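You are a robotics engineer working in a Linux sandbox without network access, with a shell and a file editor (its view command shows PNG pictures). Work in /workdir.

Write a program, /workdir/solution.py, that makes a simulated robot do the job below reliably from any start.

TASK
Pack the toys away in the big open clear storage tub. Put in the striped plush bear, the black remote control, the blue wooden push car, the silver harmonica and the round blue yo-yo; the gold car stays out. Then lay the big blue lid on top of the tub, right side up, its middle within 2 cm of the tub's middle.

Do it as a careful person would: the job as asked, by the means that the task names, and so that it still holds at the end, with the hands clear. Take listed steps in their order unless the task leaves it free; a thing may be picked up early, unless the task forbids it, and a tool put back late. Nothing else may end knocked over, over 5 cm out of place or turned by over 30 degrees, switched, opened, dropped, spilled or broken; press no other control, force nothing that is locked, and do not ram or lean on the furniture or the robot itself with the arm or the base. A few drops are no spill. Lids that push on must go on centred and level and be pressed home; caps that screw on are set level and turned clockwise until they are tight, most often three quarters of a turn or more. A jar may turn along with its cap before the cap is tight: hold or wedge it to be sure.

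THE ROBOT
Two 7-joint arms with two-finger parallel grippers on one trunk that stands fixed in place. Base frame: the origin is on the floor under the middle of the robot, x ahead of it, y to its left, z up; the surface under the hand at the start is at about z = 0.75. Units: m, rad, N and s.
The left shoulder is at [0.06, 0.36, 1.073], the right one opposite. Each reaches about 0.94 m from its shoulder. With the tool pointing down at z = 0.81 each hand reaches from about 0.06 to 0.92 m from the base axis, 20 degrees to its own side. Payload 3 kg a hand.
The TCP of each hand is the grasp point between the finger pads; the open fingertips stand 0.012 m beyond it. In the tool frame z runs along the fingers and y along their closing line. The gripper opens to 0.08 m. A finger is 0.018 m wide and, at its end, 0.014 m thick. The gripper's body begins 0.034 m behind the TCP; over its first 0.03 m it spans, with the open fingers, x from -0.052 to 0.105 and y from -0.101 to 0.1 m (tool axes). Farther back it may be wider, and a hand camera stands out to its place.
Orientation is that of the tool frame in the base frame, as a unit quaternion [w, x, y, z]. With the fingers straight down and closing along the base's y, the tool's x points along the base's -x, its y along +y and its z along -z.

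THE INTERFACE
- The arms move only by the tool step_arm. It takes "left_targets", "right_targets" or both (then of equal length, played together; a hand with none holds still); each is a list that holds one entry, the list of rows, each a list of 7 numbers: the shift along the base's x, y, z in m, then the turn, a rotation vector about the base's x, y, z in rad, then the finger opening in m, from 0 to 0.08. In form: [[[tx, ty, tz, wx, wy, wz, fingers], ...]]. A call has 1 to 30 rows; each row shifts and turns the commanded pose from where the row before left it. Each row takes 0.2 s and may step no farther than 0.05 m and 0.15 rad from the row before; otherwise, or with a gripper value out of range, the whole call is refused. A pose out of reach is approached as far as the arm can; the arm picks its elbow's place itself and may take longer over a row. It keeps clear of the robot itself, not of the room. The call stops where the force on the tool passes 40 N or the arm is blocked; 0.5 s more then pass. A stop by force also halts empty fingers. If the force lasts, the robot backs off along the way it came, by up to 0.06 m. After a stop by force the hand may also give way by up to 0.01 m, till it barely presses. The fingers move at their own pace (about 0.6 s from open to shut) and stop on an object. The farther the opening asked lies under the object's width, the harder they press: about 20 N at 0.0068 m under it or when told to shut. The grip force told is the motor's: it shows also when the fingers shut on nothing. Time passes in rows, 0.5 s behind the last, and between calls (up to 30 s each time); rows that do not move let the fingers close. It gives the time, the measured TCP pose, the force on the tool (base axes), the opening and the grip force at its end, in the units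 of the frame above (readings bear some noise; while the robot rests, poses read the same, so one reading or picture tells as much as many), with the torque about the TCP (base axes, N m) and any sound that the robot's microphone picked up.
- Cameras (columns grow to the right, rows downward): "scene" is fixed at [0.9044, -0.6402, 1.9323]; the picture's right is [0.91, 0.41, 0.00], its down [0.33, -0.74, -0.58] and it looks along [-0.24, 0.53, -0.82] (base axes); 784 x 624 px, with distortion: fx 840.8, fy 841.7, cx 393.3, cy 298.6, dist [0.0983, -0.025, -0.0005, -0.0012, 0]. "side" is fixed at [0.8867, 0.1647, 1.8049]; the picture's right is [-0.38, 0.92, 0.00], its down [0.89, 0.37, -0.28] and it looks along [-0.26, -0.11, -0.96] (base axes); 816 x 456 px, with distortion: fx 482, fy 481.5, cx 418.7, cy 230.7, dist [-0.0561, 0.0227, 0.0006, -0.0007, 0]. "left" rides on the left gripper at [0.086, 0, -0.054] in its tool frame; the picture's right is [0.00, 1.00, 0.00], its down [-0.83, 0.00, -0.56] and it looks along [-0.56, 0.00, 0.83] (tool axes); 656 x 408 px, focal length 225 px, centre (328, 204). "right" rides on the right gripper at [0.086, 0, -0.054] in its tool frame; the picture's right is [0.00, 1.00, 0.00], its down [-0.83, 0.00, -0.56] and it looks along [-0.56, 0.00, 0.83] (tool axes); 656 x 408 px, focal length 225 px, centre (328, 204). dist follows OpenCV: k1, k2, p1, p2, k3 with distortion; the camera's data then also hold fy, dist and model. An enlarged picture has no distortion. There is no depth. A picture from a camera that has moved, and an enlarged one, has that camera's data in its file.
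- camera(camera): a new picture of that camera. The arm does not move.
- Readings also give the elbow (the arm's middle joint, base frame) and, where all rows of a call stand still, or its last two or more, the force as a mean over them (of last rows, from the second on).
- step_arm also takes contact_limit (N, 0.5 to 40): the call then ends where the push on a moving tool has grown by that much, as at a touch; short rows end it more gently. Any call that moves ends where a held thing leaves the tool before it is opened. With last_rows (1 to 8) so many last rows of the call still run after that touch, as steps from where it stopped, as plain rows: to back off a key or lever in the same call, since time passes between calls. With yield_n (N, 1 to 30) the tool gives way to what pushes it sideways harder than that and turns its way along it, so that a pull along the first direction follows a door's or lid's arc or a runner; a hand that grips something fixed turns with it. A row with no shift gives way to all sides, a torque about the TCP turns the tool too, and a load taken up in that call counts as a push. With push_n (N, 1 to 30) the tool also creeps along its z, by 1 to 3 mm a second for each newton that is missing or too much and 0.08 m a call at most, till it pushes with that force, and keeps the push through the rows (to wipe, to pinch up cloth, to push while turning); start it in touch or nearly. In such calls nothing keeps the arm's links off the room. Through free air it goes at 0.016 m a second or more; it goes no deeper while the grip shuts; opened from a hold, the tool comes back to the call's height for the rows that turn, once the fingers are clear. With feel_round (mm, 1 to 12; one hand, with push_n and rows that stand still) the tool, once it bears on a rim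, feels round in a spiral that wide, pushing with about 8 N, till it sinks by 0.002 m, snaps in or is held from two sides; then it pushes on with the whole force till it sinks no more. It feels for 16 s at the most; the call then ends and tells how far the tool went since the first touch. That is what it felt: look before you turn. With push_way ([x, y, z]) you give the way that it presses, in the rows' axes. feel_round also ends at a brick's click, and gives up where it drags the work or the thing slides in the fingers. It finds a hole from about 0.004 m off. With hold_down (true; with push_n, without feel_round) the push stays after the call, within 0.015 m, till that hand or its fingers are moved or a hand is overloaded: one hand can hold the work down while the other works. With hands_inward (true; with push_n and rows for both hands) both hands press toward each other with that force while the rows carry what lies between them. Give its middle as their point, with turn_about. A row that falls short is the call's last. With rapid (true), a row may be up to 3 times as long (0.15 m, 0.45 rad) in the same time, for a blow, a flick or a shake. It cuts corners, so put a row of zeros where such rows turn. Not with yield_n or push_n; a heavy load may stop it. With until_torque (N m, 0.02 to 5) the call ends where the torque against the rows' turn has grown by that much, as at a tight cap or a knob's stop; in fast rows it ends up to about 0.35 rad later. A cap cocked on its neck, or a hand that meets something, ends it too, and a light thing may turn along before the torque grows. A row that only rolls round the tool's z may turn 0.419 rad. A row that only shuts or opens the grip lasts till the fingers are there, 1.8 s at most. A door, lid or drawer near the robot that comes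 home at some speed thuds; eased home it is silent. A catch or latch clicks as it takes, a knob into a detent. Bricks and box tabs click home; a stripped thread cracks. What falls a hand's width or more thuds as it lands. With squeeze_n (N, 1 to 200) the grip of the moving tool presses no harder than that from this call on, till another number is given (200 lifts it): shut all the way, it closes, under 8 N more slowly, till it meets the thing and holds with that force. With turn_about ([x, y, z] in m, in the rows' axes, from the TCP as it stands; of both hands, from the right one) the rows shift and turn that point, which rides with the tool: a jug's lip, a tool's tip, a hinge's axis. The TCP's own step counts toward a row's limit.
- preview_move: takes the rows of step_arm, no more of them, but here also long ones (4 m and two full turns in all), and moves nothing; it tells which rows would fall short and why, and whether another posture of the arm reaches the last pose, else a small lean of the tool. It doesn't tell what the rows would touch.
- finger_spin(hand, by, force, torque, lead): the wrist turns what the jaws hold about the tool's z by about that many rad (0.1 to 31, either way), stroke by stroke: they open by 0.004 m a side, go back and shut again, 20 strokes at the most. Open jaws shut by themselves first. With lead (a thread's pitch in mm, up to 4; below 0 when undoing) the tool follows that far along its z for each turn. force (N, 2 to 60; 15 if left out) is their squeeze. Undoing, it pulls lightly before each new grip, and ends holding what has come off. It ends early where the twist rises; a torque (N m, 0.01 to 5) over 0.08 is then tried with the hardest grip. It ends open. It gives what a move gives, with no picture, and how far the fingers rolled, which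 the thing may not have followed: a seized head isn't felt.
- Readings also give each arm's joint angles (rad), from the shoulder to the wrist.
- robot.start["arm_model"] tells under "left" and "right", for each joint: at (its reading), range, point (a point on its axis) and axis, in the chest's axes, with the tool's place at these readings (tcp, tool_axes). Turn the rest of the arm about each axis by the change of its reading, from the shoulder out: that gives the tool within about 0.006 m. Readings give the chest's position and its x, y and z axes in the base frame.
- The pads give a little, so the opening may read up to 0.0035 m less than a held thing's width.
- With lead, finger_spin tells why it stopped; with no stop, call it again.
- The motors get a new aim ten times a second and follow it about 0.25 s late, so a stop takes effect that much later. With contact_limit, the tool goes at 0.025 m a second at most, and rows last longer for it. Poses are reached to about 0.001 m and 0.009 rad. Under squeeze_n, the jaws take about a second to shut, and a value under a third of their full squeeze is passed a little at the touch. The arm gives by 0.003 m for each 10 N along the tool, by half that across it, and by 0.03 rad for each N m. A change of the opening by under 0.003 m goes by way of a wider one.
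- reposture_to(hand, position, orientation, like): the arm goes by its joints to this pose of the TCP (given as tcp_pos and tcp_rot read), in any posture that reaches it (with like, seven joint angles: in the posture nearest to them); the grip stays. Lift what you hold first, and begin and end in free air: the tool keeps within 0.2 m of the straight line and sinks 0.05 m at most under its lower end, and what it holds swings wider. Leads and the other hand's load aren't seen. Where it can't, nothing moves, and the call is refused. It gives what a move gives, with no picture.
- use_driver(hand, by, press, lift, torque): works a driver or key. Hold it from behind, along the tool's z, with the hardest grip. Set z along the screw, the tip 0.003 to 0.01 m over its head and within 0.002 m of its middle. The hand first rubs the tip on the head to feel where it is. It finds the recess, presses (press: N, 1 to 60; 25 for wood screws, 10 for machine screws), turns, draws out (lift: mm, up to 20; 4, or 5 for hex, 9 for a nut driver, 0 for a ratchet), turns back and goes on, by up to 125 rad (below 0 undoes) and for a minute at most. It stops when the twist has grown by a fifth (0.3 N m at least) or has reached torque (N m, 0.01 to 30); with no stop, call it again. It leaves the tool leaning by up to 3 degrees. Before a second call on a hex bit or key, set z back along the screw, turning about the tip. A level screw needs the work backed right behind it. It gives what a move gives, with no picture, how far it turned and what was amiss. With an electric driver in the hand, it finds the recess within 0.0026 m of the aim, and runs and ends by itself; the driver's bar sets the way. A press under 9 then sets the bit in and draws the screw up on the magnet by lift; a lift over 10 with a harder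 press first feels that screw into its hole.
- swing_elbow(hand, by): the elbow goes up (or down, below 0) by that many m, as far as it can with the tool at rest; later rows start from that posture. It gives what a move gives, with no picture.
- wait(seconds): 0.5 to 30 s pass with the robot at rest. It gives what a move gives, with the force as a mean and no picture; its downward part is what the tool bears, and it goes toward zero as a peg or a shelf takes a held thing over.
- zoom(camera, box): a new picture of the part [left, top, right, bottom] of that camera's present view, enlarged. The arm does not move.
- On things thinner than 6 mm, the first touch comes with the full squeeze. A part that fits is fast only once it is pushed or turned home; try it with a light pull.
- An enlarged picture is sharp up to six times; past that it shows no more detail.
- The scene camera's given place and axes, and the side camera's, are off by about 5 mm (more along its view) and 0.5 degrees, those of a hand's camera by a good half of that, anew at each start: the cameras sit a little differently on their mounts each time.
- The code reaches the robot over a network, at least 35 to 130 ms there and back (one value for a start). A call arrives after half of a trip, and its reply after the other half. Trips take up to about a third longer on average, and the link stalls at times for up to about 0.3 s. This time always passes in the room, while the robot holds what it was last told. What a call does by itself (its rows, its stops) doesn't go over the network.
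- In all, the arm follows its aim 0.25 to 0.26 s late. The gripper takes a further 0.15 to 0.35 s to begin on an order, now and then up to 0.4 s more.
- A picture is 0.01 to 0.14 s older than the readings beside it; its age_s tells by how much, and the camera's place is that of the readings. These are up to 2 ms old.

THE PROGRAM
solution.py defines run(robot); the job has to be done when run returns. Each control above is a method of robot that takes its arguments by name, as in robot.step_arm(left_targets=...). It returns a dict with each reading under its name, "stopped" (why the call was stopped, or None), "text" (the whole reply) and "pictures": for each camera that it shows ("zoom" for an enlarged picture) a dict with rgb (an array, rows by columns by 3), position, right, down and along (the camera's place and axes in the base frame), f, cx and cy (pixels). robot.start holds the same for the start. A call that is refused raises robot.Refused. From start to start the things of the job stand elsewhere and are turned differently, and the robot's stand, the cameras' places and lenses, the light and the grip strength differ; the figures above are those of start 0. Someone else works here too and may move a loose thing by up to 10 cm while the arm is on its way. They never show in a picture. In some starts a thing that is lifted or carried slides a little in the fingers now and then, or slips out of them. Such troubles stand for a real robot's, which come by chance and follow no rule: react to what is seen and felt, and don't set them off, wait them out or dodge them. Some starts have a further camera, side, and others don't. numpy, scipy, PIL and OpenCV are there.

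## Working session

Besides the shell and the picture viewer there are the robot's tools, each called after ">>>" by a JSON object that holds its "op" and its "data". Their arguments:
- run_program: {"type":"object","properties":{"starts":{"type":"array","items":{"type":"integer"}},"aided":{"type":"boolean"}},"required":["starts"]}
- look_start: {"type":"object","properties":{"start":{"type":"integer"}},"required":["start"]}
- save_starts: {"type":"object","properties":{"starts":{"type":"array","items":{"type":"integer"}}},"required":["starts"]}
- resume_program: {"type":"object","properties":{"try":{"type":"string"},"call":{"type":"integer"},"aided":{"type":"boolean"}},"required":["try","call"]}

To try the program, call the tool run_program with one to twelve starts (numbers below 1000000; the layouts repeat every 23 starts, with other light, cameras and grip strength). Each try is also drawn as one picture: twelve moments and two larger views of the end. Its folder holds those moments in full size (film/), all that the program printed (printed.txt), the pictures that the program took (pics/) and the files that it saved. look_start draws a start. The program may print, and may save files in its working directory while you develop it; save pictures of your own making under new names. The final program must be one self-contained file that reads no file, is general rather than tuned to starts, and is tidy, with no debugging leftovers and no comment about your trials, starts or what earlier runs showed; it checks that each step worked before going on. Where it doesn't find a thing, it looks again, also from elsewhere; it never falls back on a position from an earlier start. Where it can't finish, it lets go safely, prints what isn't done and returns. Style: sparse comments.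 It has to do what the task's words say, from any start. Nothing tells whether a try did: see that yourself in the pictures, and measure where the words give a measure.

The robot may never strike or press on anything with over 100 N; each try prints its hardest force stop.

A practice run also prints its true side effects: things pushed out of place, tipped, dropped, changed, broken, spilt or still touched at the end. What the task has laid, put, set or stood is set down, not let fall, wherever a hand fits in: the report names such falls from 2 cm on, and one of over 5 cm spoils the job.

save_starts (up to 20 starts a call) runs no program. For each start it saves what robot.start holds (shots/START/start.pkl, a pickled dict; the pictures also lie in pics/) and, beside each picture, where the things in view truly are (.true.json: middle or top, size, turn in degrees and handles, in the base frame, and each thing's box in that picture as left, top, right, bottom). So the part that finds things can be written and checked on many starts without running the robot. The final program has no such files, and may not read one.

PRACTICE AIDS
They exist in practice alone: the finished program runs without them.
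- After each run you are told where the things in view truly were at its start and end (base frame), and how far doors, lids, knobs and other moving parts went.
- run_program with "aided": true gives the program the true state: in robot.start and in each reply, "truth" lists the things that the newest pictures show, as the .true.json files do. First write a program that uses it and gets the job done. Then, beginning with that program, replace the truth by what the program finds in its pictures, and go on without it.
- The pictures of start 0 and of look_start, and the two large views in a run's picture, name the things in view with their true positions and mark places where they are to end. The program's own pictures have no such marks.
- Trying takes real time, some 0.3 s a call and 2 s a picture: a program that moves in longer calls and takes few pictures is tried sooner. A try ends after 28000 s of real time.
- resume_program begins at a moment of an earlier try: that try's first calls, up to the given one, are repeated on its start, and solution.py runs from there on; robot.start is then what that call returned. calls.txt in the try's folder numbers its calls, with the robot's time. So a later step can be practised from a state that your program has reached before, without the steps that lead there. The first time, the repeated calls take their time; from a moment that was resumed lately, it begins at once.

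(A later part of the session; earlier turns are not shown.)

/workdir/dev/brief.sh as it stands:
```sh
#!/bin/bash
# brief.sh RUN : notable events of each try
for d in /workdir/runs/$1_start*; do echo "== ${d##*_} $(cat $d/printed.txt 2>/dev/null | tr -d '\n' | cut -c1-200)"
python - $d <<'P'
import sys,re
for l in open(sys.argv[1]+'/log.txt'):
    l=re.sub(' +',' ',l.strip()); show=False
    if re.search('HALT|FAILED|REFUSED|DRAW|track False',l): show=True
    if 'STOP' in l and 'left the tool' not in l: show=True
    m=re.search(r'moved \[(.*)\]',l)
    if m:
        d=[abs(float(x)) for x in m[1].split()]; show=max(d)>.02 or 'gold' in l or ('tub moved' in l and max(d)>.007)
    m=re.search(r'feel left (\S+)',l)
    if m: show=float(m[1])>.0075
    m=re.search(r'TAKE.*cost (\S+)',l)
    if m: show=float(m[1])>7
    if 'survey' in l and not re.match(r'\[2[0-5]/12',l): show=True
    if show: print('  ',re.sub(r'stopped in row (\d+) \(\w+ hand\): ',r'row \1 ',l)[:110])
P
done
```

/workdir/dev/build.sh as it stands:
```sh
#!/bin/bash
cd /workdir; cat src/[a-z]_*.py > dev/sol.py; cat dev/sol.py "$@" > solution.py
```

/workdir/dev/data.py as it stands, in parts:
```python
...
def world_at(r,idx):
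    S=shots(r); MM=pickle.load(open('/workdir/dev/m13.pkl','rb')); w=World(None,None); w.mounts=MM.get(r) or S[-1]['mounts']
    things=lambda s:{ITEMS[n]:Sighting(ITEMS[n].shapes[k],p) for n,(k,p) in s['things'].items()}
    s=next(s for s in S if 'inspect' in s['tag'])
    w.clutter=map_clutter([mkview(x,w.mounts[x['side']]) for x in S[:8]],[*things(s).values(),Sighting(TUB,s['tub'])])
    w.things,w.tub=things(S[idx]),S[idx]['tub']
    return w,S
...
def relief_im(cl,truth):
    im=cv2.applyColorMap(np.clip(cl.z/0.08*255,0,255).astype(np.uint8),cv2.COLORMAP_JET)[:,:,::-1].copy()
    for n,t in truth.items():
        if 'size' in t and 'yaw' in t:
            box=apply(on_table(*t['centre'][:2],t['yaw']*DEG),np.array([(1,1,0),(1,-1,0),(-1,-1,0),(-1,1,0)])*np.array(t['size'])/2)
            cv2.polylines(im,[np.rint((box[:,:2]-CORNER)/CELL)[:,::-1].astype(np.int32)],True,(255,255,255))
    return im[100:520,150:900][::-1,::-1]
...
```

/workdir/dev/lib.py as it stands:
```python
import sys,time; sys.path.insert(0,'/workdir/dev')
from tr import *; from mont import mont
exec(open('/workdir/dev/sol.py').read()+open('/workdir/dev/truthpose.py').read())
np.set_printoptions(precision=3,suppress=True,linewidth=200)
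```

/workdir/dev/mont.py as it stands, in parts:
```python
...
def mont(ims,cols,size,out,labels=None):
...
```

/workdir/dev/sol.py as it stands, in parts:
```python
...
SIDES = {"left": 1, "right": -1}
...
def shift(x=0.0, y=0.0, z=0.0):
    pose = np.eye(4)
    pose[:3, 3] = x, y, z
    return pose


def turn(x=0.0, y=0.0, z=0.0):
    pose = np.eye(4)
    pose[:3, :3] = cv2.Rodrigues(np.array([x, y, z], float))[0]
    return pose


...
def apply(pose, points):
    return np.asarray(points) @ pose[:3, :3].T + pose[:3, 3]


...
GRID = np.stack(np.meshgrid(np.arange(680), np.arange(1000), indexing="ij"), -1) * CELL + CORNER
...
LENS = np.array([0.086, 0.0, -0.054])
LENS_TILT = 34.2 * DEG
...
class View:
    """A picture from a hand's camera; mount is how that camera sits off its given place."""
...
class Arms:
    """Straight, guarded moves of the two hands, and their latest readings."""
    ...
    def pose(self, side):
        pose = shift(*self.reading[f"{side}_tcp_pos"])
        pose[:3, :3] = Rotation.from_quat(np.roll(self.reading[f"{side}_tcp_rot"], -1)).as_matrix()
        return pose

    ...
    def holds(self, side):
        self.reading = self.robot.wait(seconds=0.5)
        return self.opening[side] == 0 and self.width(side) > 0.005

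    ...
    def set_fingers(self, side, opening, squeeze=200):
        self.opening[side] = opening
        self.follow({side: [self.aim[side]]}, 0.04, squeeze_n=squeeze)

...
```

>>> {"op": "run_program", "data": {"starts": [249,269,247], "aided": true}}

```text
start 249: the program ran to its end; ended at 617 s after 257 calls; force stops 0; side effects: none; picture: runs/024_start249/film.png
truly, at the start (base frame, m): striped plush bear middle [0.609, -0.276, 0.78]; clear storage tub middle [0.454, 0.13, 0.804], turned -90.0 degrees; blue wooden push car middle [0.626, 0.071, 0.785], turned -108.0 degrees; black remote control middle [0.743, -0.233, 0.765], turned -60.0 degrees; yo-yo middle [0.855, -0.012, 0.768], turned 80.0 degrees; harmonica middle [0.622, -0.091, 0.76], turned 54.0 degrees; blue tub lid middle [0.334, -0.19, 0.757], turned -90.0 degrees; rear push car wheels middle [0.638, 0.107, 0.766], turned to 0.0 degrees (shut 0.0, open 360.0); front push car wheels middle [0.614, 0.035, 0.766], turned to 0.0 degrees (shut 0.0, open 360.0); battery middle [0.56, 0.385, 0.761], turned 3.0 degrees; left car door middle [0.685, -0.398, 0.779], turned to 0.0 degrees (shut 0.0, open 60.0); orange forward key middle [0.712, -0.213, 0.767], slid to -0.0 (shut 0.0, open 0.002); black reverse key middle [0.73, -0.238, 0.766], slid to -0.0 (shut 0.0, open 0.002); gold toy car middle [0.68, -0.431, 0.781], turned -89.0 degrees; rear axle middle [0.628, -0.432, 0.765], turned to -0.0 degrees (shut 0.0, open 360.0); battery middle [0.56, 0.42, 0.761], turned 0.0 degrees
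truly, at the end (base frame, m): striped plush bear middle [0.458, 0.064, 0.786]; clear storage tub middle [0.452, 0.131, 0.804], turned -90.0 degrees; blue wooden push car middle [0.468, 0.177, 0.79], turned 178.0 degrees; black remote control middle [0.484, 0.131, 0.769], turned 179.0 degrees; yo-yo middle [0.398, 0.127, 0.772], turned -57.0 degrees; harmonica middle [0.488, 0.132, 0.795], turned -1.0 degrees; blue tub lid middle [0.45, 0.129, 0.865], turned -89.0 degrees; sponge middle [0.55, 0.595, 0.766]; plastic cup middle [0.675, 0.62, 0.8], turned -90.0 degrees; battery middle [0.56, 0.455, 0.761], turned -3.0 degrees; surface spray bottle trigger middle [0.844, 0.62, 0.93], turned to -0.0 degrees (shut 0.0, open 20.0); small steel screwdriver middle [0.655, -0.535, 0.754], turned -149.0 degrees; battery middle [0.56, 0.42, 0.761], turned 0.0 degrees; right car door middle [0.686, -0.465, 0.779], turned to 0.0 degrees (shut 0.0, open 60.0); white battery tray middle [0.56, 0.42, 0.757], turned -90.0 degrees; rear axle middle [0.628, -0.432, 0.765], turned to -0.0 degrees (shut 0.0, open 360.0)
truly, parts that move: rear push car wheels turns from 0 (shut) to 360 (open) degrees: 0 at the start, -3.7 to 395.6 on the way, 389.4 at the end; front push car wheels turns from 0 (shut) to 360 (open) degrees: 0 at the start, -4.8 to 380.2 on the way, 377.7 at the end; left car door turns from 0 (shut) to 60 (open) degrees: 0 at the start, 0 to 0 on the way, 0 at the end; orange forward key slides from 0 (shut) to 2 (open) mm: -0 at the start, -0 to -0 on the way, -0 at the end; black reverse key slides from 0 (shut) to 2 (open) mm: -0 at the start, -0 to -0 on the way, -0 at the end; rear axle turns from 0 (shut) to 360 (open) degrees: -0 at the start, -0 to -0 on the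 way, -0 at the end; left front wheel turns from 0 (shut) to 360 (open) degrees: 0 at the start, 0 to 0 on the way, 0 at the end; clear pencil case lid turns from 0 (shut) to 110 (open) degrees: 134.7 at the start, 134.7 to 134.7 on the way, 134.7 at the end

start 269: the program ran to its end; ended at 415 s after 180 calls; force stops 0; side effects: none; picture: runs/024_start269/film.png
truly, at the start (base frame, m): striped plush bear middle [0.588, -0.162, 0.78]; clear storage tub middle [0.556, 0.192, 0.804], turned 172.0 degrees; blue wooden push car middle [0.773, 0.149, 0.785], turned 87.0 degrees; black remote control middle [0.756, -0.259, 0.765], turned -6.0 degrees; yo-yo middle [0.896, 0.031, 0.768], turned 78.0 degrees; harmonica middle [0.768, -0.097, 0.76], turned 129.0 degrees; blue tub lid middle [0.37, -0.23, 0.757], turned -90.0 degrees; battery middle [0.56, 0.385, 0.761], turned 3.0 degrees; battery middle [0.56, 0.42, 0.761], turned 0.0 degrees; front push car wheels middle [0.775, 0.187, 0.766], turned to 0.0 degrees (shut 0.0, open 360.0); kitchen scale tare button middle [0.729, 0.42, 0.769], slid to -0.0 (shut 0.0, open 0.002); white battery tray middle [0.56, 0.42, 0.757], turned -90.0 degrees; battery middle [0.56, 0.455, 0.761], turned -3.0 degrees; rear push car wheels middle [0.771, 0.111, 0.766], turned to 0.0 degrees (shut 0.0, open 360.0); kitchen scale middle [0.815, 0.475, 0.759], turned -90.0 degrees; surface spray bottle trigger middle [0.844, 0.62, 0.93], turned to -0.0 degrees (shut 0.0, open 20.0)
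truly, at the end (base frame, m): striped plush bear middle [0.487, 0.201, 0.785]; clear storage tub middle [0.553, 0.195, 0.804], turned 172.0 degrees; blue wooden push car middle [0.607, 0.178, 0.789], turned -98.0 degrees; black remote control middle [0.553, 0.169, 0.769], turned 82.0 degrees; yo-yo middle [0.562, 0.256, 0.772], turned 135.0 degrees; harmonica middle [0.55, 0.155, 0.795], turned -100.0 degrees; blue tub lid middle [0.553, 0.195, 0.857], turned -98.0 degrees; sponge middle [0.55, 0.595, 0.766]; plastic cup middle [0.675, 0.62, 0.8], turned -90.0 degrees; battery middle [0.56, 0.455, 0.761], turned -3.0 degrees; battery middle [0.56, 0.42, 0.761], turned 0.0 degrees; rear axle middle [0.663, -0.471, 0.765], turned to -0.0 degrees (shut 0.0, open 360.0); right car door middle [0.721, -0.503, 0.779], turned to 0.0 degrees (shut 0.0, open 60.0); white battery tray middle [0.56, 0.42, 0.757], turned -90.0 degrees; small steel screwdriver middle [0.691, -0.575, 0.754], turned -149.0 degrees; gold toy car middle [0.715, -0.47, 0.781], turned -89.0 degrees
truly, parts that move: front push car wheels turns from 0 (shut) to 360 (open) degrees: 0 at the start, -6.9 to 0.6 on the way, -4 at the end; kitchen scale tare button slides from 0 (shut) to 2 (open) mm: -0 at the start, -0 to -0 on the way, -0 at the end; rear push car wheels turns from 0 (shut) to 360 (open) degrees: 0 at the start, -6.4 to 3.7 on the way, -6.4 at the end; surface spray bottle trigger turns from 0 (shut) to 20 (open) degrees: -0 at the start, -0 to -0 on the way, -0 at the end; rear axle turns from 0 (shut) to 360 (open) degrees: -0 at the start, -0 to -0 on the way, -0 at the end; left car door turns from 0 (shut) to 60 (open) degrees: 0 at the start, 0 to 0 on the way, 0 at the end;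 orange forward key slides from 0 (shut) to 2 (open) mm: -0 at the start, -0 to -0 on the way, -0 at the end; black reverse key slides from 0 (shut) to 2 (open) mm: -0 at the start, -0 to -0 on the way, -0 at the end

start 247: the program ran to its end; ended at 457 s after 197 calls; force stops 0; side effects: none; picture: runs/024_start247/film.png
truly, at the start (base frame, m): striped plush bear middle [0.604, -0.209, 0.78]; clear storage tub middle [0.49, 0.078, 0.804], turned -90.0 degrees; blue wooden push car middle [0.719, 0.204, 0.785], turned -30.0 degrees; black remote control middle [0.759, -0.182, 0.765], turned -62.0 degrees; yo-yo middle [0.88, 0.12, 0.768], turned -3.0 degrees; harmonica middle [0.881, -0.022, 0.76], turned 166.0 degrees; blue tub lid middle [0.37, -0.242, 0.757], turned -90.0 degrees; rear push car wheels middle [0.686, 0.223, 0.766], turned to 0.0 degrees (shut 0.0, open 360.0); battery middle [0.56, 0.285, 0.761], turned 3.0 degrees; battery middle [0.56, 0.32, 0.761], turned 0.0 degrees; white battery tray middle [0.56, 0.32, 0.757], turned -90.0 degrees; front push car wheels middle [0.752, 0.185, 0.766], turned to 0.0 degrees (shut 0.0, open 360.0); battery middle [0.56, 0.355, 0.761], turned -3.0 degrees; kitchen scale tare button middle [0.729, 0.32, 0.769], slid to -0.0 (shut 0.0, open 0.002)
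truly, at the end (base frame, m): striped plush bear middle [0.484, 0.02, 0.784]; clear storage tub middle [0.49, 0.083, 0.804], turned -91.0 degrees; blue wooden push car middle [0.488, 0.138, 0.789], turned 7.0 degrees; black remote control middle [0.521, 0.092, 0.769], turned -176.0 degrees; yo-yo middle [0.416, 0.048, 0.781], turned 47.0 degrees; harmonica middle [0.523, 0.091, 0.795], turned 179.0 degrees; blue tub lid middle [0.49, 0.083, 0.857], turned -89.0 degrees; sponge middle [0.55, 0.495, 0.766]; plastic cup middle [0.675, 0.52, 0.8], turned -90.0 degrees; rear axle middle [0.663, -0.484, 0.765], turned to -0.0 degrees (shut 0.0, open 360.0); surface spray bottle trigger middle [0.844, 0.52, 0.93], turned to -0.0 degrees (shut 0.0, open 20.0); right car door middle [0.721, -0.516, 0.779], turned to 0.0 degrees (shut 0.0, open 60.0); small steel screwdriver middle [0.691, -0.587, 0.754], turned -149.0 degrees; gold toy car middle [0.715, -0.483, 0.781], turned -89.0 degrees; left car door middle [0.72, -0.449, 0.779], turned to 0.0 degrees (shut 0.0, open 60.0); microfibre cloth middle [0.501, 0.809, 0.743], its own corners [[0.346, 0.968, 0.744], [0.343, 0.665, 0.744], [0.647, 0.657, 0.743], [0.649, 0.959, 0.746]], 100% lying open
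truly, parts that move: rear push car wheels turns from 0 (shut) to 360 (open) degrees: 0 at the start, -4.9 to 9.1 on the way, 7.5 at the end; front push car wheels turns from 0 (shut) to 360 (open) degrees: 0 at the start, -3.5 to 26.2 on the way, 24.9 at the end; kitchen scale tare button slides from 0 (shut) to 2 (open) mm: -0 at the start, -0 to -0 on the way, -0 at the end; rear axle turns from 0 (shut) to 360 (open) degrees: -0 at the start, -0 to -0 on the way, -0 at the end; orange forward key slides from 0 (shut) to 2 (open) mm: -0 at the start, -0 to -0 on the way, -0 at the end; black reverse key slides from 0 (shut) to 2 (open) mm: -0 at the start, -0 to -0 on the way, -0 at the end; surface spray bottle trigger turns from 0 (shut) to 20 (open) degrees: -0 at the start, -0 to -0 on the way, -0 at the end; left car door turns from 0 (shut) to 60 (open) degrees: 0 at the start, 0 to 0 on the way, 0 at the end
```

```bash
cd /workdir && cat >> dev/data.py <<'E'
import json,os
from PIL import Image
def pics(r):
    out=[]
    for f in sorted(glob.glob(f'/workdir/runs/{r}/pics/*.json')):
        n,side=os.path.basename(f)[:-5].split('_',1)
        if side not in SIDES or int(n)==0: continue
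        p=json.load(open(f)); p['rgb']=np.array(Image.open(f[:-4]+'png').convert('RGB'))
        v=View(side,p,.08,np.eye(4)); v.n=int(n); v.tool=v.given@np.linalg.inv(shift(*LENS)@turn(y=-LENS_TILT)@turn(z=np.pi/2)); out.append(v)
    return out
def lspics(P):
    for i,v in enumerate(P): print(i,v.n,v.side,v.tool[:3,3].round(3),'z',v.tool[:3,2].round(2),'y',v.tool[:3,1].round(2))
E
cat > /tmp/l.py <<'E'
import sys; sys.path.insert(0,'/workdir/dev')
from data import *
for r in sys.argv[1:]:
    P=pics(r); print(r)
    for i,v in enumerate(P):
        if v.tool[2,3]<.84: print(i,v.n,v.side,v.tool[:3,3].round(3),'z',v.tool[:3,2].round(2),'y',v.tool[:3,1].round(2))
E
python /tmp/l.py 023_start249 023_start269 023_start247 023_start246 024_start269; cat dev/mont.py; dev/brief.sh 024
```

```text
023_start249
15 43 right [ 0.609 -0.274  0.786] z [ 0. -0. -1.] y [0.99 0.13 0.  ]
20 72 right [ 0.754 -0.252  0.773] z [ 0.12  0.07 -0.99] y [-0.86 -0.48 -0.14]
25 100 left [0.627 0.082 0.806] z [ 0.  0. -1.] y [0.3  0.95 0.  ]
32 134 left [ 0.622 -0.09   0.767] z [ 0. -0. -1.] y [-0.81  0.58 -0.  ]
37 155 left [ 0.856 -0.013  0.781] z [ 0.5  -0.35 -0.79] y [-0.58 -0.82 -0.  ]
43 191 right [ 0.891 -0.045  0.78 ] z [ 0.66  0.18 -0.73] y [ 0.41 -0.9   0.14]
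49 221 right [ 0.761 -0.04   0.78 ] z [ 0.  0. -1.] y [-0.21  0.98  0.  ]
54 251 right [ 0.457 -0.186  0.766] z [-0.  0. -1.] y [-1.   -0.02  0.  ]
023_start269
15 41 left [ 0.587 -0.158  0.786] z [-0.  0. -1.] y [ 0.99 -0.14 -0.  ]
25 90 right [ 0.745 -0.216  0.77 ] z [-0.  0. -1.] y [-0.05 -1.   -0.  ]
31 117 right [ 0.833 -0.247  0.77 ] z [ 0.  0. -1.] y [0.02 1.   0.  ]
37 141 right [ 0.745 -0.245  0.77 ] z [ 0.  0. -1.] y [-0.04 -1.   -0.  ]
42 165 left [0.773 0.14  0.803] z [-0.    0.01 -1.  ] y [-0.05 -1.   -0.01]
47 192 right [ 0.767 -0.096  0.768] z [-0. -0. -1.] y [-0.77 -0.64  0.  ]
52 218 left [0.883 0.039 0.78 ] z [ 0.43 -0.38 -0.82] y [-0.48 -0.86  0.14]
023_start247
15 41 left [ 0.599 -0.21   0.787] z [-0. -0. -1.] y [-0.03  1.   -0.  ]
20 71 right [ 0.771 -0.206  0.773] z [-0.  0. -1.] y [-0.89 -0.46  0.  ]
25 100 left [0.711 0.207 0.803] z [-0.    0.01 -1.  ] y [-0.87  0.49  0.  ]
30 124 left [ 0.848 -0.015  0.77 ] z [ 0.43 -0.24 -0.87] y [-0.49 -0.87 -0.  ]
36 153 right [ 0.851 -0.071  0.768] z [ 0.44 -0.24 -0.87] y [-0.48 -0.88 -0.  ]
42 181 right [ 0.844 -0.077  0.765] z [ 0.36 -0.18 -0.92] y [ 0.43  0.9  -0.  ]
47 210 left [0.878 0.123 0.779] z [ 0.36 -0.18 -0.91] y [0.47 0.88 0.01]
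53 229 left [0.8   0.131 0.778] z [ 0. -0. -1.] y [-0.15  0.99 -0.  ]
58 248 left [ 0.491 -0.241  0.766] z [ 0. -0. -1.] y [ 1.   -0.02  0.  ]
65 277 left [ 0.48  -0.24   0.767] z [-0.  0. -1.] y [ 1.   -0.04 -0.  ]
72 313 right [ 0.483 -0.24   0.766] z [-0. -0. -1.] y [-1.   -0.01  0.  ]
78 339 right [ 0.384 -0.362  0.767] z [-0.  0. -1.] y [-0.02  1.    0.  ]
84 365 right [ 0.383 -0.352  0.766] z [-0.01  0.   -1.  ] y [-0.03  1.    0.  ]
90 393 right [ 0.382 -0.373  0.766] z [-0. -0. -1.] y [-0.01 -1.    0.  ]
023_start246
15 41 left [ 0.589 -0.159  0.786] z [ 0.  0. -1.] y [ 0.99 -0.15  0.  ]
20 67 right [ 0.78  -0.261  0.771] z [ 0.  0. -1.] y [0.1  0.99 0.  ]
25 93 left [0.775 0.14  0.806] z [ 0. -0. -1.] y [-0.06 -1.    0.  ]
30 117 right [ 0.766 -0.095  0.768] z [ 0.    0.01 -1.  ] y [-0.77 -0.64 -0.  ]
35 139 left [0.881 0.036 0.78 ] z [ 0.54 -0.15 -0.83] y [-0.27 -0.96 -0.  ]
42 164 left [0.897 0.13  0.78 ] z [ 0.46 -0.19 -0.87] y [0.38 0.92 0.  ]
47 187 left [ 0.372 -0.107  0.769] z [ 0.  0. -1.] y [0.04 1.   0.  ]
024_start269
15 41 left [ 0.587 -0.16   0.786] z [-0. -0. -1.] y [ 0.99 -0.13 -0.  ]
20 66 right [ 0.781 -0.262  0.772] z [-0. -0. -1.] y [ 0.1   0.99 -0.  ]
25 92 left [0.775 0.14  0.804] z [ 0. -0. -1.] y [-0.06 -1.    0.  ]
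30 117 right [ 0.768 -0.099  0.767] z [ 0.  0. -1.] y [0.78 0.63 0.  ]
35 142 left [0.882 0.034 0.779] z [ 0.55 -0.11 -0.83] y [-0.19 -0.98 -0.  ]
41 164 left [0.801 0.131 0.778] z [ 0.  0. -1.] y [-0.44  0.9  -0.  ]
46 186 left [ 0.368 -0.11   0.767] z [-0.01 -0.   -1.  ] y [ 0.02  1.   -0.  ]
import cv2,numpy as np
def mont(ims,cols,size,out,labels=None):
    W,H=size; rows=(len(ims)+cols-1)//cols
    M=np.zeros((rows*H,cols*W,3),np.uint8)
    for i,im in enumerate(ims):
        if im.ndim==2: im=np.dstack([im]*3)
        s=min(W/im.shape[1],H/im.shape[0])
        r=cv2.resize(im,(int(im.shape[1]*s),int(im.shape[0]*s)),interpolation=cv2.INTER_AREA if s<1 else cv2.INTER_CUBIC) if s!=1 else im.copy()
        r=np.ascontiguousarray(r)
        if labels: cv2.putText(r,str(labels[i]),(4,16),0,0.55,(255,255,0),1,cv2.LINE_AA)
        y,x=(i//cols)*H,(i%cols)*W
        M[y:y+r.shape[0],x:x+r.shape[1]]=r
    cv2.imwrite(out,M[:,:,::-1])
== start247 
   [92/29] TAKE harmonica left cost 7.489 grip (0.034 0.000 2) lean [-15. -26.]
   [99/31] DRAW [-0.022 -0.038 0. ] 0.011
== start249 
   [53/20] t 132 black remote control moved [0.008 0.04 0.001] tilt 0
   [54/20] t 136 black remote control moved [0.006 0.033 0. ] tilt 0
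   [59/22] HALT the remote control is not where it was
   [105/34] HALT row 12 the held thing left the tool; the commanded pose is now the measured
   [132/41] DRAW [ 0.123 -0.001 0. ] 0.002
   [154/47] HALT row 17 the held thing left the tool; the commanded pose is now the measured
   [246/71] feel left 0.010
== start269 
   [108/34] TAKE yo-yo left cost 9.950 grip (0.016 0.000 6.500) lean [-15. -31.]
   [115/36] DRAW [-0.097 0.1 0. ] 0.031
```

```bash
cd /workdir && cat > /tmp/m.py <<'E'
import sys; sys.path.insert(0,'/workdir/dev')
from data import *
from mont import mont
r=sys.argv[1]; idx=list(map(int,sys.argv[3:])); P=pics(r)
mont([(255*(P[i].rgb/255.)**.7).astype(np.uint8) for i in idx],3,(656,408),'/workdir/v/'+sys.argv[2]+'.png',[f'{i} {P[i].n} {P[i].side} {P[i].tool[:3,3].round(3)}' for i in idx])
E
python /tmp/m.py 023_start249 f249 36 37 38 39 42 43 44 45 48; python /tmp/m.py 023_start269 f269 51 52 53 54 55 56; sed -n 164,182p runs/023_start269/calls.txt
```

```text
164 374.2 s step_arm
165 380.6 s step_arm
166 381.6 s wait
167 382.8 s step_arm
168 385.7 s step_arm
169 392.1 s step_arm
170 392.8 s step_arm
171 394.5 s reposture_to
172 398.7 s step_arm
173 398.7 s camera
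174 399.5 s step_arm
175 400.9 s reposture_to
176 403.2 s step_arm
177 403.3 s camera
178 412.1 s step_arm
179 415.3 s step_arm
180 415.3 s camera
181 417.8 s step_arm
182 422.5 s step_arm
```

View /workdir/v/f249.png

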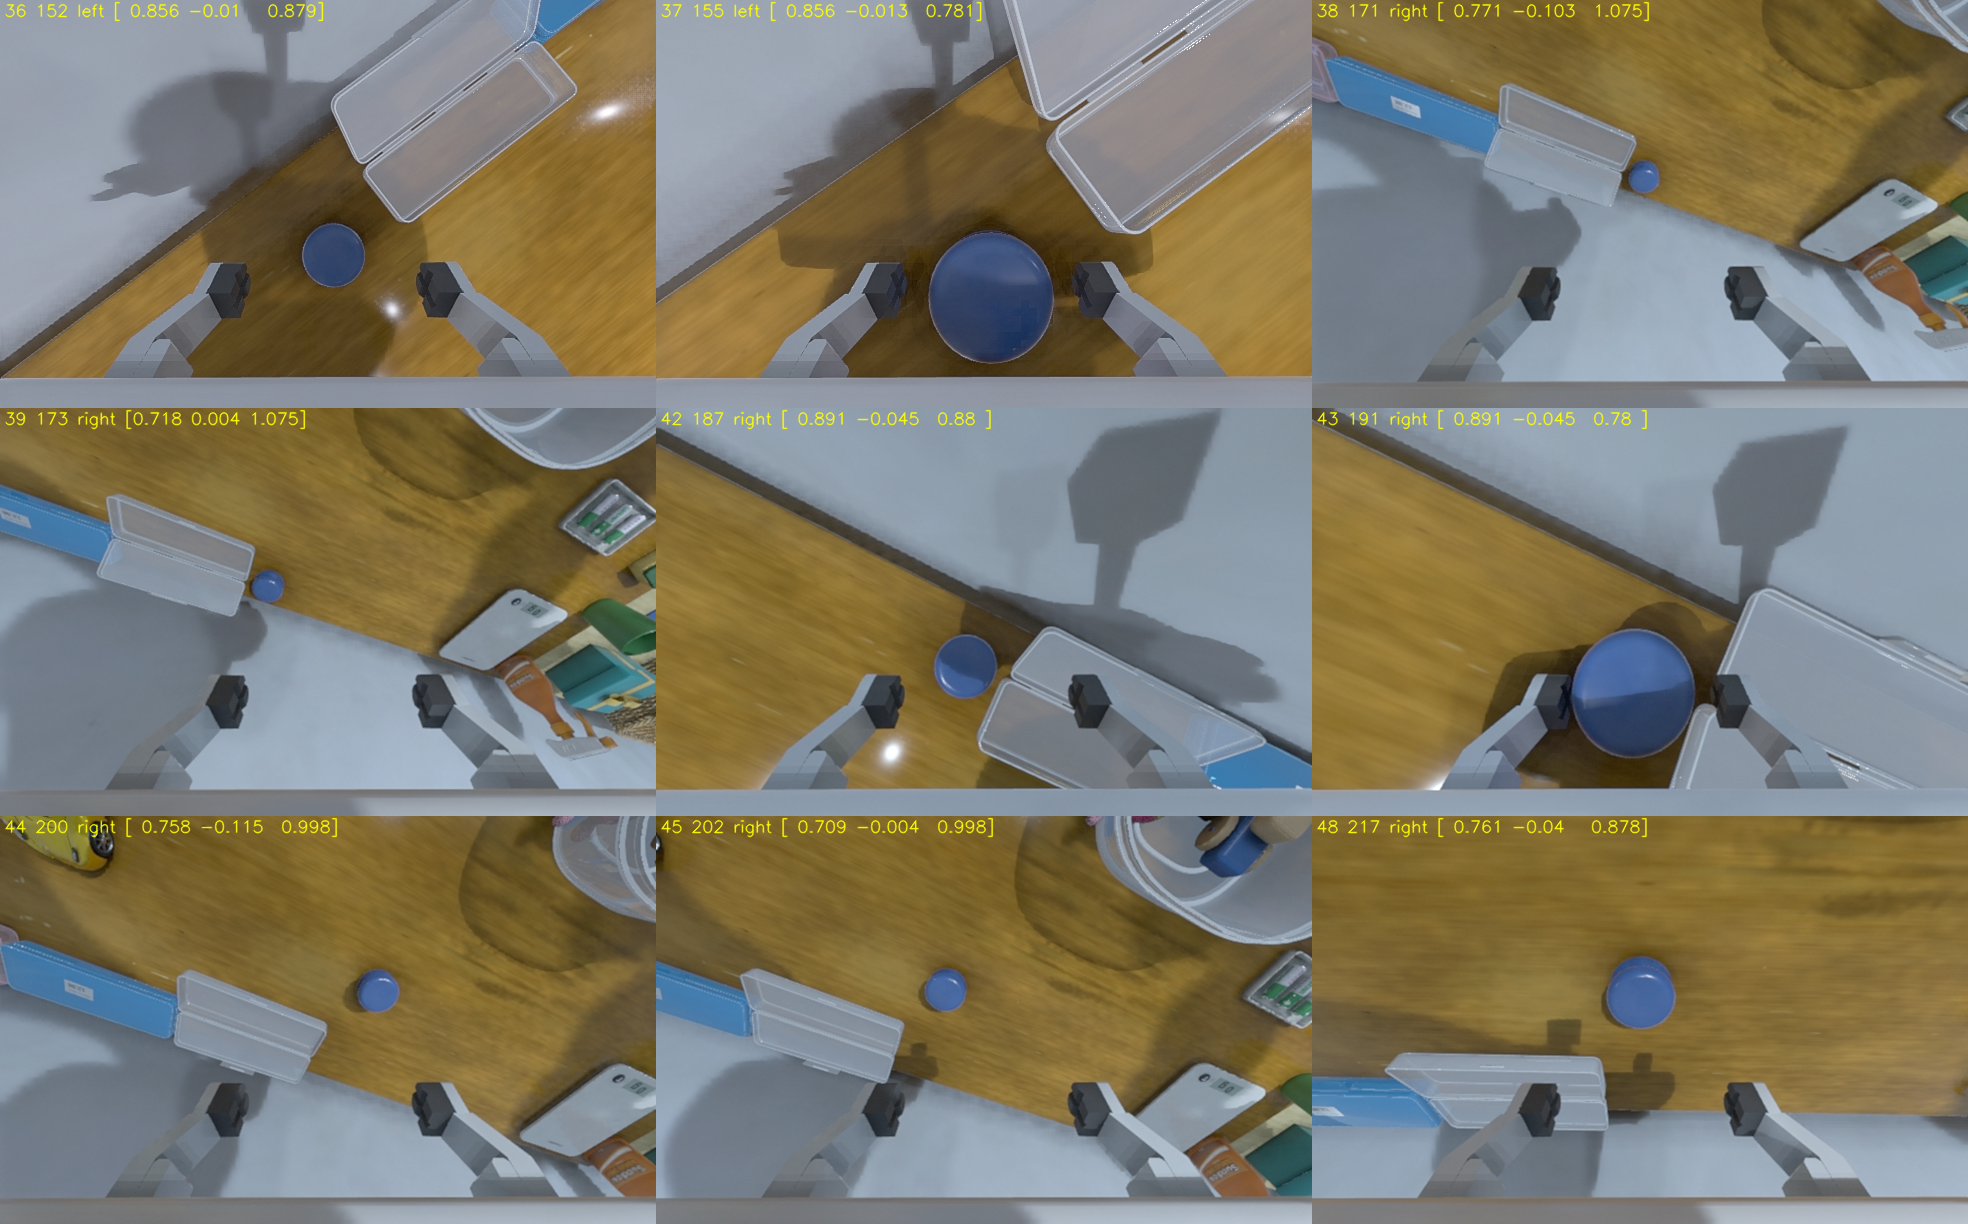

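View /workdir/v/f269.png

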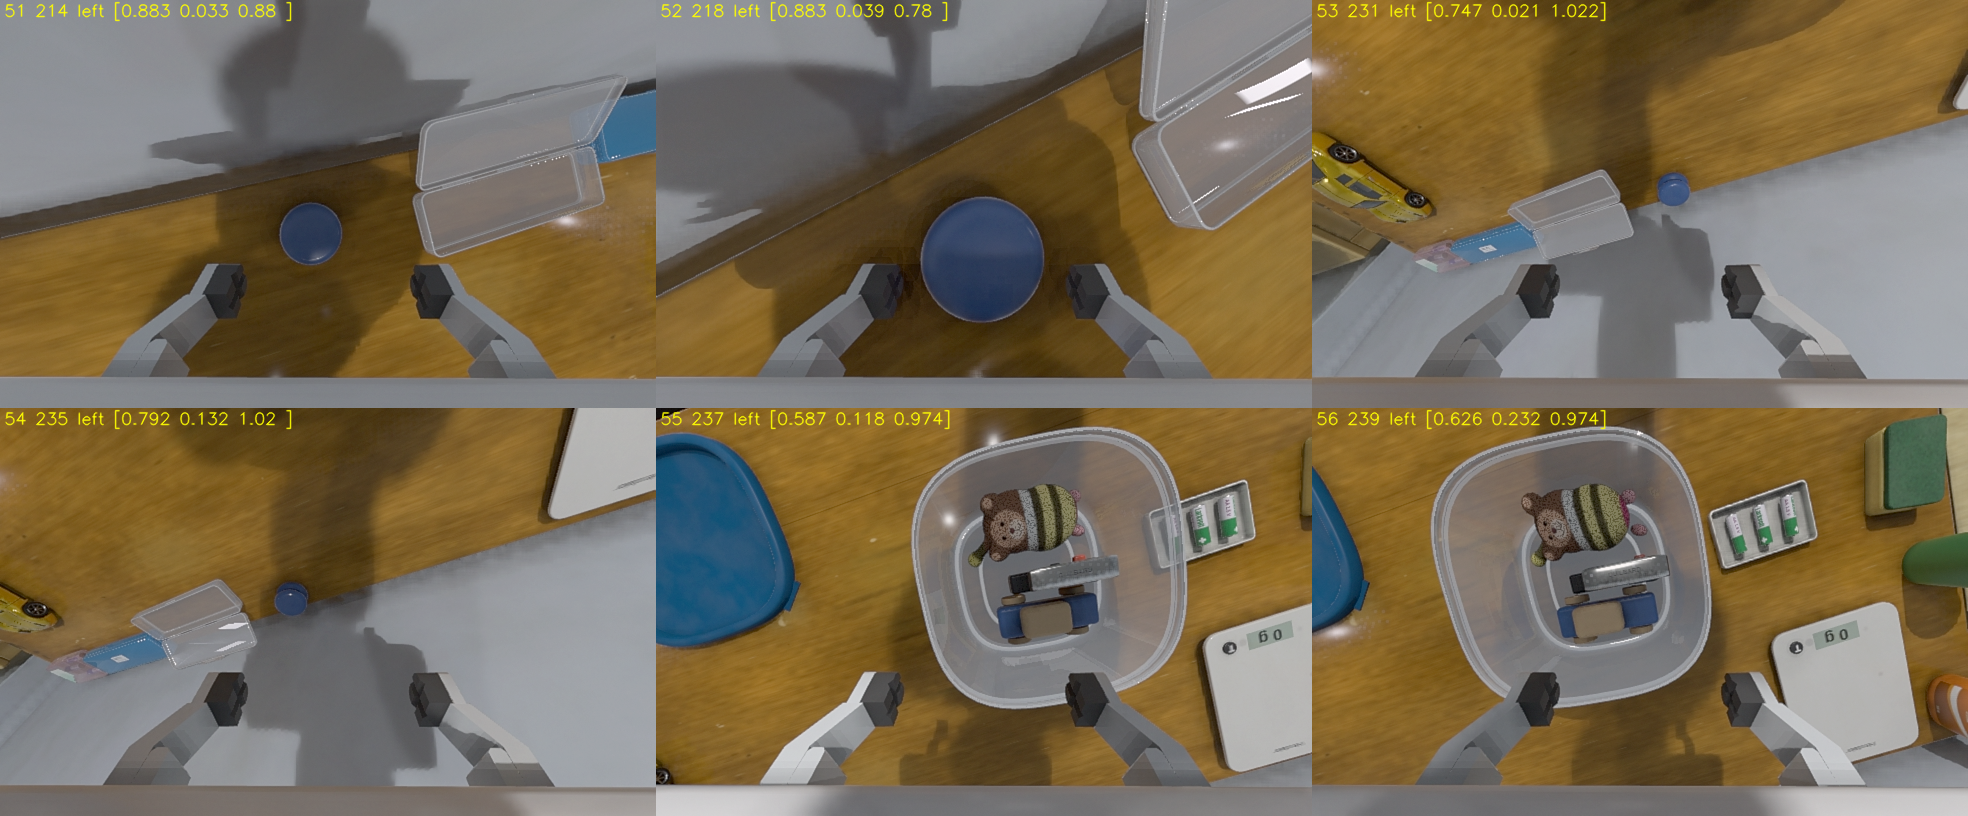

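```bash
cd /workdir && for p in "269 53" "249 38"; do set -- $p; n=$(grep camera runs/023_start$1/calls.txt | sed -n "$2p" | cut -d' ' -f1); echo start $1; sed -n "$((n-4)),$((n+9))p" runs/023_start$1/calls.txt; done; cat dev/e9.py; cat runs/015*/log.txt 2>/dev/null | grep -v recheck | cut -c1-170 | head -80; cat runs/015*/printed.txt | cut -c1-170 | head -70
```

```text
start 269
179 415.3 s step_arm
180 415.3 s camera
181 417.8 s step_arm
182 422.5 s step_arm
183 422.6 s camera
184 425.4 s step_arm
185 426.6 s step_arm
186 427.7 s wait
187 428.8 s wait
188 430.3 s step_arm
189 431.9 s step_arm
190 435.0 s step_arm
191 437.2 s step_arm
192 438.6 s reposture_to
start 249
120 303.4 s step_arm
121 303.5 s camera
122 304.6 s step_arm
123 309.3 s step_arm
124 309.4 s camera
125 311.4 s step_arm
126 314.6 s step_arm
127 315.7 s wait
128 316.9 s wait
129 318.3 s step_arm
130 320.5 s step_arm
131 321.6 s step_arm
132 323.4 s reposture_to
133 330.0 s step_arm


def _run(robot):
    job = Job(robot); w, arms = job.world, job.arms
    w.survey(); shape = YOYO.shapes[0]
    for x, z, sq in ((.012, .030, 10), (.012, .025, 10), (.016, .030, 10), (.016, .025, 10), (.016, .025, 4), (.020, .030, 10), (.020, .025, 10), (.020, .025, 4), (.024, .025, 4), (.024, .025, 10), (.028, .025, 4)):
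        c = np.array(TRUTH['yo-yo']['centre'])
        if TRUTH['yo-yo']['tilt'] % 180 > 5: break
        th = w.things[YOYO] = Sighting(shape, on_table(*c[:2], 0))
        shape.grips = [Grip(x, z, .055, firm=False)]
        opts = [g for g in grasps(YOYO, th, w.obstacles(YOYO), []) if abs(np.arccos(-g.tool[2, 2]) / DEG - 38) < .2 and g.tool[:2, 2] @ (c - g.tool[:3, 3])[:2] > 0 and reachable(g.side, g.tool, .004)]
        if not opts or opts[0].cost > 9: log('none', x, z); continue
        g = opts[0]; side = g.side
        try:
            arms.reach(side, shift(z=.08) @ g.tool); left = arms.feel(side, g.tool, 3.5); w.shoot(side)
            c = np.array(TRUTH['yo-yo']['centre']); d = unit(g.tool[:3, 2] * (1, 1, 0)); p = arms.pose(side)[:3, 3]
            arms.set_fingers(side, 0.0, sq); w1 = arms.width(side); w.shoot(side); c1 = np.array(TRUTH['yo-yo']['centre']); t1 = TRUTH['yo-yo']['tilt']
            arms.follow({side: [shift(*-.012 * d) @ g.tool]}, .006); w2 = arms.width(side)
            arms.holds(side); arms.holds(side); arms.holds(side); w.shoot(side); c2 = np.array(TRUTH['yo-yo']['centre'])
            log('RES', x, z, sq, side, 'cost', g.cost, 'true short', (c - p) @ d, 'z', p[2] - TABLE, 'w %.4f %.4f %.4f' % (w1, w2, arms.width(side)), 'moved', (c1 - c) @ d, (c2 - c) @ d, 'tilt', t1, TRUTH['yo-yo']['tilt'])
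        except Halt: pass
        job.grasp = g; job.let_go(.08); w.shoot(side)
[22/12] survey tub e[0 1] y-0 lid e[-1  0  0] y-1 t0/0 s0.87 bear e[0 0 0] y-0 t0/None s0.76 car e[0 0 0] y-0 t0/0 s0.85 yo-y e[1 0 0] y-0 t0/0 s0.85 cont e[0 0 0] y-2 t0
[34/15] RES 0.012 0.030 10 left cost 5.095 true short 0.013 z 0.032 w 0.0537 0.0537 0.0537 moved 0.000 -0.013 tilt 0 0
[47/19] RES 0.012 0.025 10 left cost 5.095 true short 0.013 z 0.027 w 0.0529 0.0528 0.0528 moved 0.000 -0.011 tilt 0 0
[52/20]   feel left 0.004
[60/23] RES 0.016 0.030 10 left cost 5.335 true short 0.017 z 0.033 w 0.0520 0.0520 0.0520 moved 0.000 -0.012 tilt 0 0
[76/27] RES 0.016 0.025 10 right cost 5.335 true short 0.015 z 0.023 w 0.0503 0.0498 0.0498 moved 0.001 -0.011 tilt 0 0
[89/31] RES 0.016 0.025 4 right cost 5.335 true short 0.014 z 0.023 w 0.0517 0.0517 0.0517 moved 0.000 -0.012 tilt 0 0
[102/35] RES 0.020 0.030 10 right cost 5.575 true short 0.019 z 0.029 w 0.0512 0.0500 0.0500 moved 0.000 -0.010 tilt 0 1
[118/39] RES 0.020 0.025 10 left cost 5.575 true short 0.019 z 0.028 w 0.0507 0.0505 0.0505 moved 0.000 -0.013 tilt 0 0
[123/40]   feel left 0.004
[131/43] RES 0.020 0.025 4 left cost 5.575 true short 0.020 z 0.028 w 0.0503 0.0500 0.0500 moved 0.000 -0.012 tilt 1 1
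[137/44]   feel left 0.005
[139/45]    t 276 yo-yo moved [-0.004 -0.017  0.   ] tilt 0
[145/47] RES 0.024 0.025 4 left cost 5.815 true short 0.021 z 0.029 w 0.0100 0.0002 0.0002 moved 0.017 0.018 tilt 0 0
[150/48]   feel left 0.005
[158/51] RES 0.024 0.025 10 left cost 5.815 true short 0.022 z 0.029 w 0.0002 0.0002 0.0002 moved 0.018 0.018 tilt 0 0
[163/52]   feel left 0.006
[171/55] RES 0.028 0.025 4 left cost 6.055 true short 0.026 z 0.030 w 0.0000 0.0000 0.0000 moved 0.017 0.017 tilt 0 0
[174/56] cpu 14.704
[22/12] survey tub e[-1  0] y-0 lid e[0 1 0] y-0 t0/0 s0.88 bear e[-1  0  0] y3 t0/None s0.70 car e[0 0 0] y-0 t0/0 s0.78 yo-y e[0 1 0] y0 t0/0 s0.86 cont e[3 0 0] y-1 t0
[34/15] RES 0.012 0.030 10 left cost 5.095 true short 0.013 z 0.031 w 0.0530 0.0530 0.0530 moved 0.000 -0.012 tilt 0 0
[47/19] RES 0.012 0.025 10 left cost 5.149 true short 0.012 z 0.027 w 0.0531 0.0527 0.0527 moved 0.000 -0.013 tilt 0 0
[52/20]    reposture left [ 0.472  0.798  0.     1.236  0.     0.765 -2.263] [ 0.712  0.831 -0.417  1.229 -0.351  0.777 -1.932]
[62/23] RES 0.016 0.030 10 left cost 5.335 true short 0.017 z 0.031 w 0.0526 0.0526 0.0526 moved 0.000 -0.011 tilt 0 0
[78/27] RES 0.016 0.025 10 right cost 5.335 true short 0.015 z 0.025 w 0.0516 0.0516 0.0516 moved 0.000 -0.013 tilt 0 0
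[91/31] RES 0.016 0.025 4 right cost 5.335 true short 0.015 z 0.026 w 0.0522 0.0518 0.0518 moved 0.000 -0.012 tilt 0 0
[95/32]    t 191 yo-yo moved [ 0.015 -0.051  0.   ] tilt 0
[96/32]    t 196 yo-yo moved [ 0.004 -0.01   0.   ] tilt 0
[96/32]   feel left 0.020
[104/35] RES 0.020 0.030 10 right cost 5.575 true short 0.020 z 0.050 w 0.0001 0.0001 0.0001 moved 0.000 0.000 tilt 0 0
[117/39] RES 0.020 0.025 10 right cost 5.575 true short 0.019 z 0.024 w 0.0000 0.0000 0.0000 moved 0.017 0.017 tilt 0 0
[124/40]    reposture left [-0.48  -0.089  0.     2.15   0.     1.082 -0.478] [-0.429 -0.089 -0.049  2.15   0.     1.086 -0.476]
[135/43] RES 0.020 0.025 4 left cost 5.575 true short 0.019 z 0.025 w 0.0001 0.0001 0.0001 moved 0.019 0.019 tilt 0 0
[138/44] none 0.024 0.025
[138/44] none 0.024 0.025
[142/45]    t 297 yo-yo moved [ 0.009 -0.004  0.   ] tilt 1
[148/47] RES 0.028 0.025 4 left cost 7.055 true short 0.028 z 0.026 w 0.0000 0.0000 0.0000 moved 0.011 0.011 tilt 0 0
[151/48] cpu 12.568
```

```bash
cd /workdir && cat > dev/e11.py <<'E'


def run(robot):
    arms = Arms(robot); side = 'left'
    def tell(tag):
        o = robot.camera(camera=side); t = next(t for t in o['truth'] if t['name'] == 'yo-yo'); T = arms.pose(side)
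        print(tag, 't', o['clock'], 'w', o['left_width'], o['left_gripper_force'], 'yoyo', t['centre'], t['tilt'], 'in tool', (apply(np.linalg.inv(T), t['centre']) * 1000).round(1), 'tcp', T[:3, 3], o['left_contact_force'])
    tell('before')
    arms.set_fingers(side, 0.0, 10)
    for k in range(4):
        tell('shut'); arms.holds(side)
E
dev/build.sh dev/e11.py
```

```text
(no output)
```

>>> {"op": "resume_program", "data": {"try": "023_start269", "call": 183, "aided": true}}

```text
start 269: the program crashed; ended at 423 s after 1 calls; force stops 0; side effects: none; picture: runs/025_start269/film.png
truly, at the start (base frame, m): striped plush bear middle [0.588, -0.162, 0.78]; clear storage tub middle [0.556, 0.192, 0.804], turned 172.0 degrees; blue wooden push car middle [0.773, 0.149, 0.785], turned 87.0 degrees; black remote control middle [0.756, -0.259, 0.765], turned -6.0 degrees; yo-yo middle [0.896, 0.031, 0.768], turned 78.0 degrees; harmonica middle [0.768, -0.097, 0.76], turned 129.0 degrees; blue tub lid middle [0.37, -0.23, 0.757], turned -90.0 degrees; battery middle [0.56, 0.385, 0.761], turned 3.0 degrees; battery middle [0.56, 0.42, 0.761], turned 0.0 degrees; front push car wheels middle [0.775, 0.187, 0.766], turned to 0.0 degrees (shut 0.0, open 360.0); kitchen scale tare button middle [0.729, 0.42, 0.769], slid to -0.0 (shut 0.0, open 0.002); white battery tray middle [0.56, 0.42, 0.757], turned -90.0 degrees; battery middle [0.56, 0.455, 0.761], turned -3.0 degrees; rear push car wheels middle [0.771, 0.111, 0.766], turned to 0.0 degrees (shut 0.0, open 360.0); kitchen scale middle [0.815, 0.475, 0.759], turned -90.0 degrees; surface spray bottle trigger middle [0.844, 0.62, 0.93], turned to -0.0 degrees (shut 0.0, open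 20.0)
truly, at the end (base frame, m): striped plush bear middle [0.489, 0.204, 0.785]; clear storage tub middle [0.556, 0.192, 0.804], turned 172.0 degrees; blue wooden push car middle [0.605, 0.196, 0.789], turned 81.0 degrees; black remote control middle [0.562, 0.222, 0.769], turned -97.0 degrees; yo-yo middle [0.896, 0.031, 0.768], turned 78.0 degrees; harmonica middle [0.563, 0.235, 0.795], turned 82.0 degrees; blue tub lid middle [0.37, -0.23, 0.757], turned -90.0 degrees; clear pencil case middle [0.877, -0.187, 0.76], turned -88.0 degrees; clear pencil case lid middle [0.944, -0.184, 0.784], turned to 146.6 degrees (shut 0.0, open 110.0); rear push car wheels middle [0.599, 0.158, 0.77], turned to -2.5 degrees (shut 0.0, open 360.0); front push car wheels middle [0.611, 0.233, 0.77], turned to 0.0 degrees (shut 0.0, open 360.0); rear axle middle [0.663, -0.471, 0.765], turned to -0.0 degrees (shut 0.0, open 360.0); right car door middle [0.721, -0.503, 0.779], turned to 0.0 degrees (shut 0.0, open 60.0); small steel screwdriver middle [0.691, -0.575, 0.754], turned -149.0 degrees; gold toy car middle [0.715, -0.47, 0.781], turned -89.0 degrees; black reverse key middle [0.548, 0.226, 0.77], slid to -0.0 (shut 0.0, open 0.002)
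truly, parts that move: front push car wheels turns from 0 (shut) to 360 (open) degrees: 0 at the start, -2.2 to 0 on the way, 0 at the end; kitchen scale tare button slides from 0 (shut) to 2 (open) mm: -0 at the start, -0 to -0 on the way, -0 at the end; rear push car wheels turns from 0 (shut) to 360 (open) degrees: 0 at the start, -2.5 to 0 on the way, -2.5 at the end; surface spray bottle trigger turns from 0 (shut) to 20 (open) degrees: -0 at the start, -0 to -0 on the way, -0 at the end; rear axle turns from 0 (shut) to 360 (open) degrees: -0 at the start, -0 to -0 on the way, -0 at the end; left car door turns from 0 (shut) to 60 (open) degrees: 0 at the start, 0 to 0 on the way, 0 at the end; clear pencil case lid turns from 0 (shut) to 110 (open) degrees: 134.7 at the start, 134.7 to 146.6 on the way, 146.6 at the end; left front wheel turns from 0 (shut) to 360 (open) degrees: 0 at the start, 0 to 0 on the way, 0 at the end
Traceback (most recent call last):
  File "solution.py", line 1680, in run
    tell('before')
    ~~~~^^^^^^^^^^
  File "solution.py", line 1679, in tell
    print(tag, 't', o['clock'], 'w', o['left_width'], o['left_gripper_force'], 'yoyo', t['centre'], t['tilt'], 'in tool', (apply(np.linalg.inv(T), t['centre']) * 1000).round(1), 'tcp', T[:3, 3], o['left_contact_force'])
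                    ~^^^^^^^^^
KeyError: 'clock'
```

```bash
cd /workdir && sed -i "s/; T = arms.pose(side)$/; T = arms.pose(side); o = arms.reading/; s/    arms = Arms(robot); side = 'left'/    robot.start = robot.wait(seconds=.5); arms = Arms(robot); side = 'left'/" dev/e11.py && dev/build.sh dev/e11.py && cat > /tmp/d12.py <<'E'
import sys; sys.path.insert(0,'/workdir/dev')
from data import *
from mont import mont
ims=[]
for r in ('024_start249','024_start269','024_start247'):
    w,S=world_at(r,14); T=S[14]['truth']
    for n in T:
        if 'case' in n: print(n,{k:v for k,v in T[n].items() if k in('centre','size','yaw')})
    ims.append(relief_im(w.clutter,T)[0:200,200:620])
    print('wall',GRID[...,0][w.clutter.z>.3].min())
mont(ims,1,(1260,600),'/workdir/v/cl.png')
E
python /tmp/d12.py; python /tmp/m.py 023_start269 g269 24 25 26 30 31 32
```

```text
clear pencil case {'centre': [0.867, -0.186, 0.76], 'size': [0.211, 0.067, 0.021], 'yaw': -90.0}
clear pencil case lid {'centre': [0.931, -0.186, 0.791]}
wall 0.9540000000000001
clear pencil case {'centre': [0.867, -0.185, 0.76], 'size': [0.211, 0.067, 0.021], 'yaw': -90.0}
clear pencil case lid {'centre': [0.931, -0.185, 0.791]}
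wall 0.9500000000000001
clear pencil case {'centre': [0.867, -0.285, 0.76], 'size': [0.211, 0.067, 0.021], 'yaw': -90.0}
clear pencil case lid {'centre': [0.931, -0.285, 0.791]}
wall 0.9500000000000001
```

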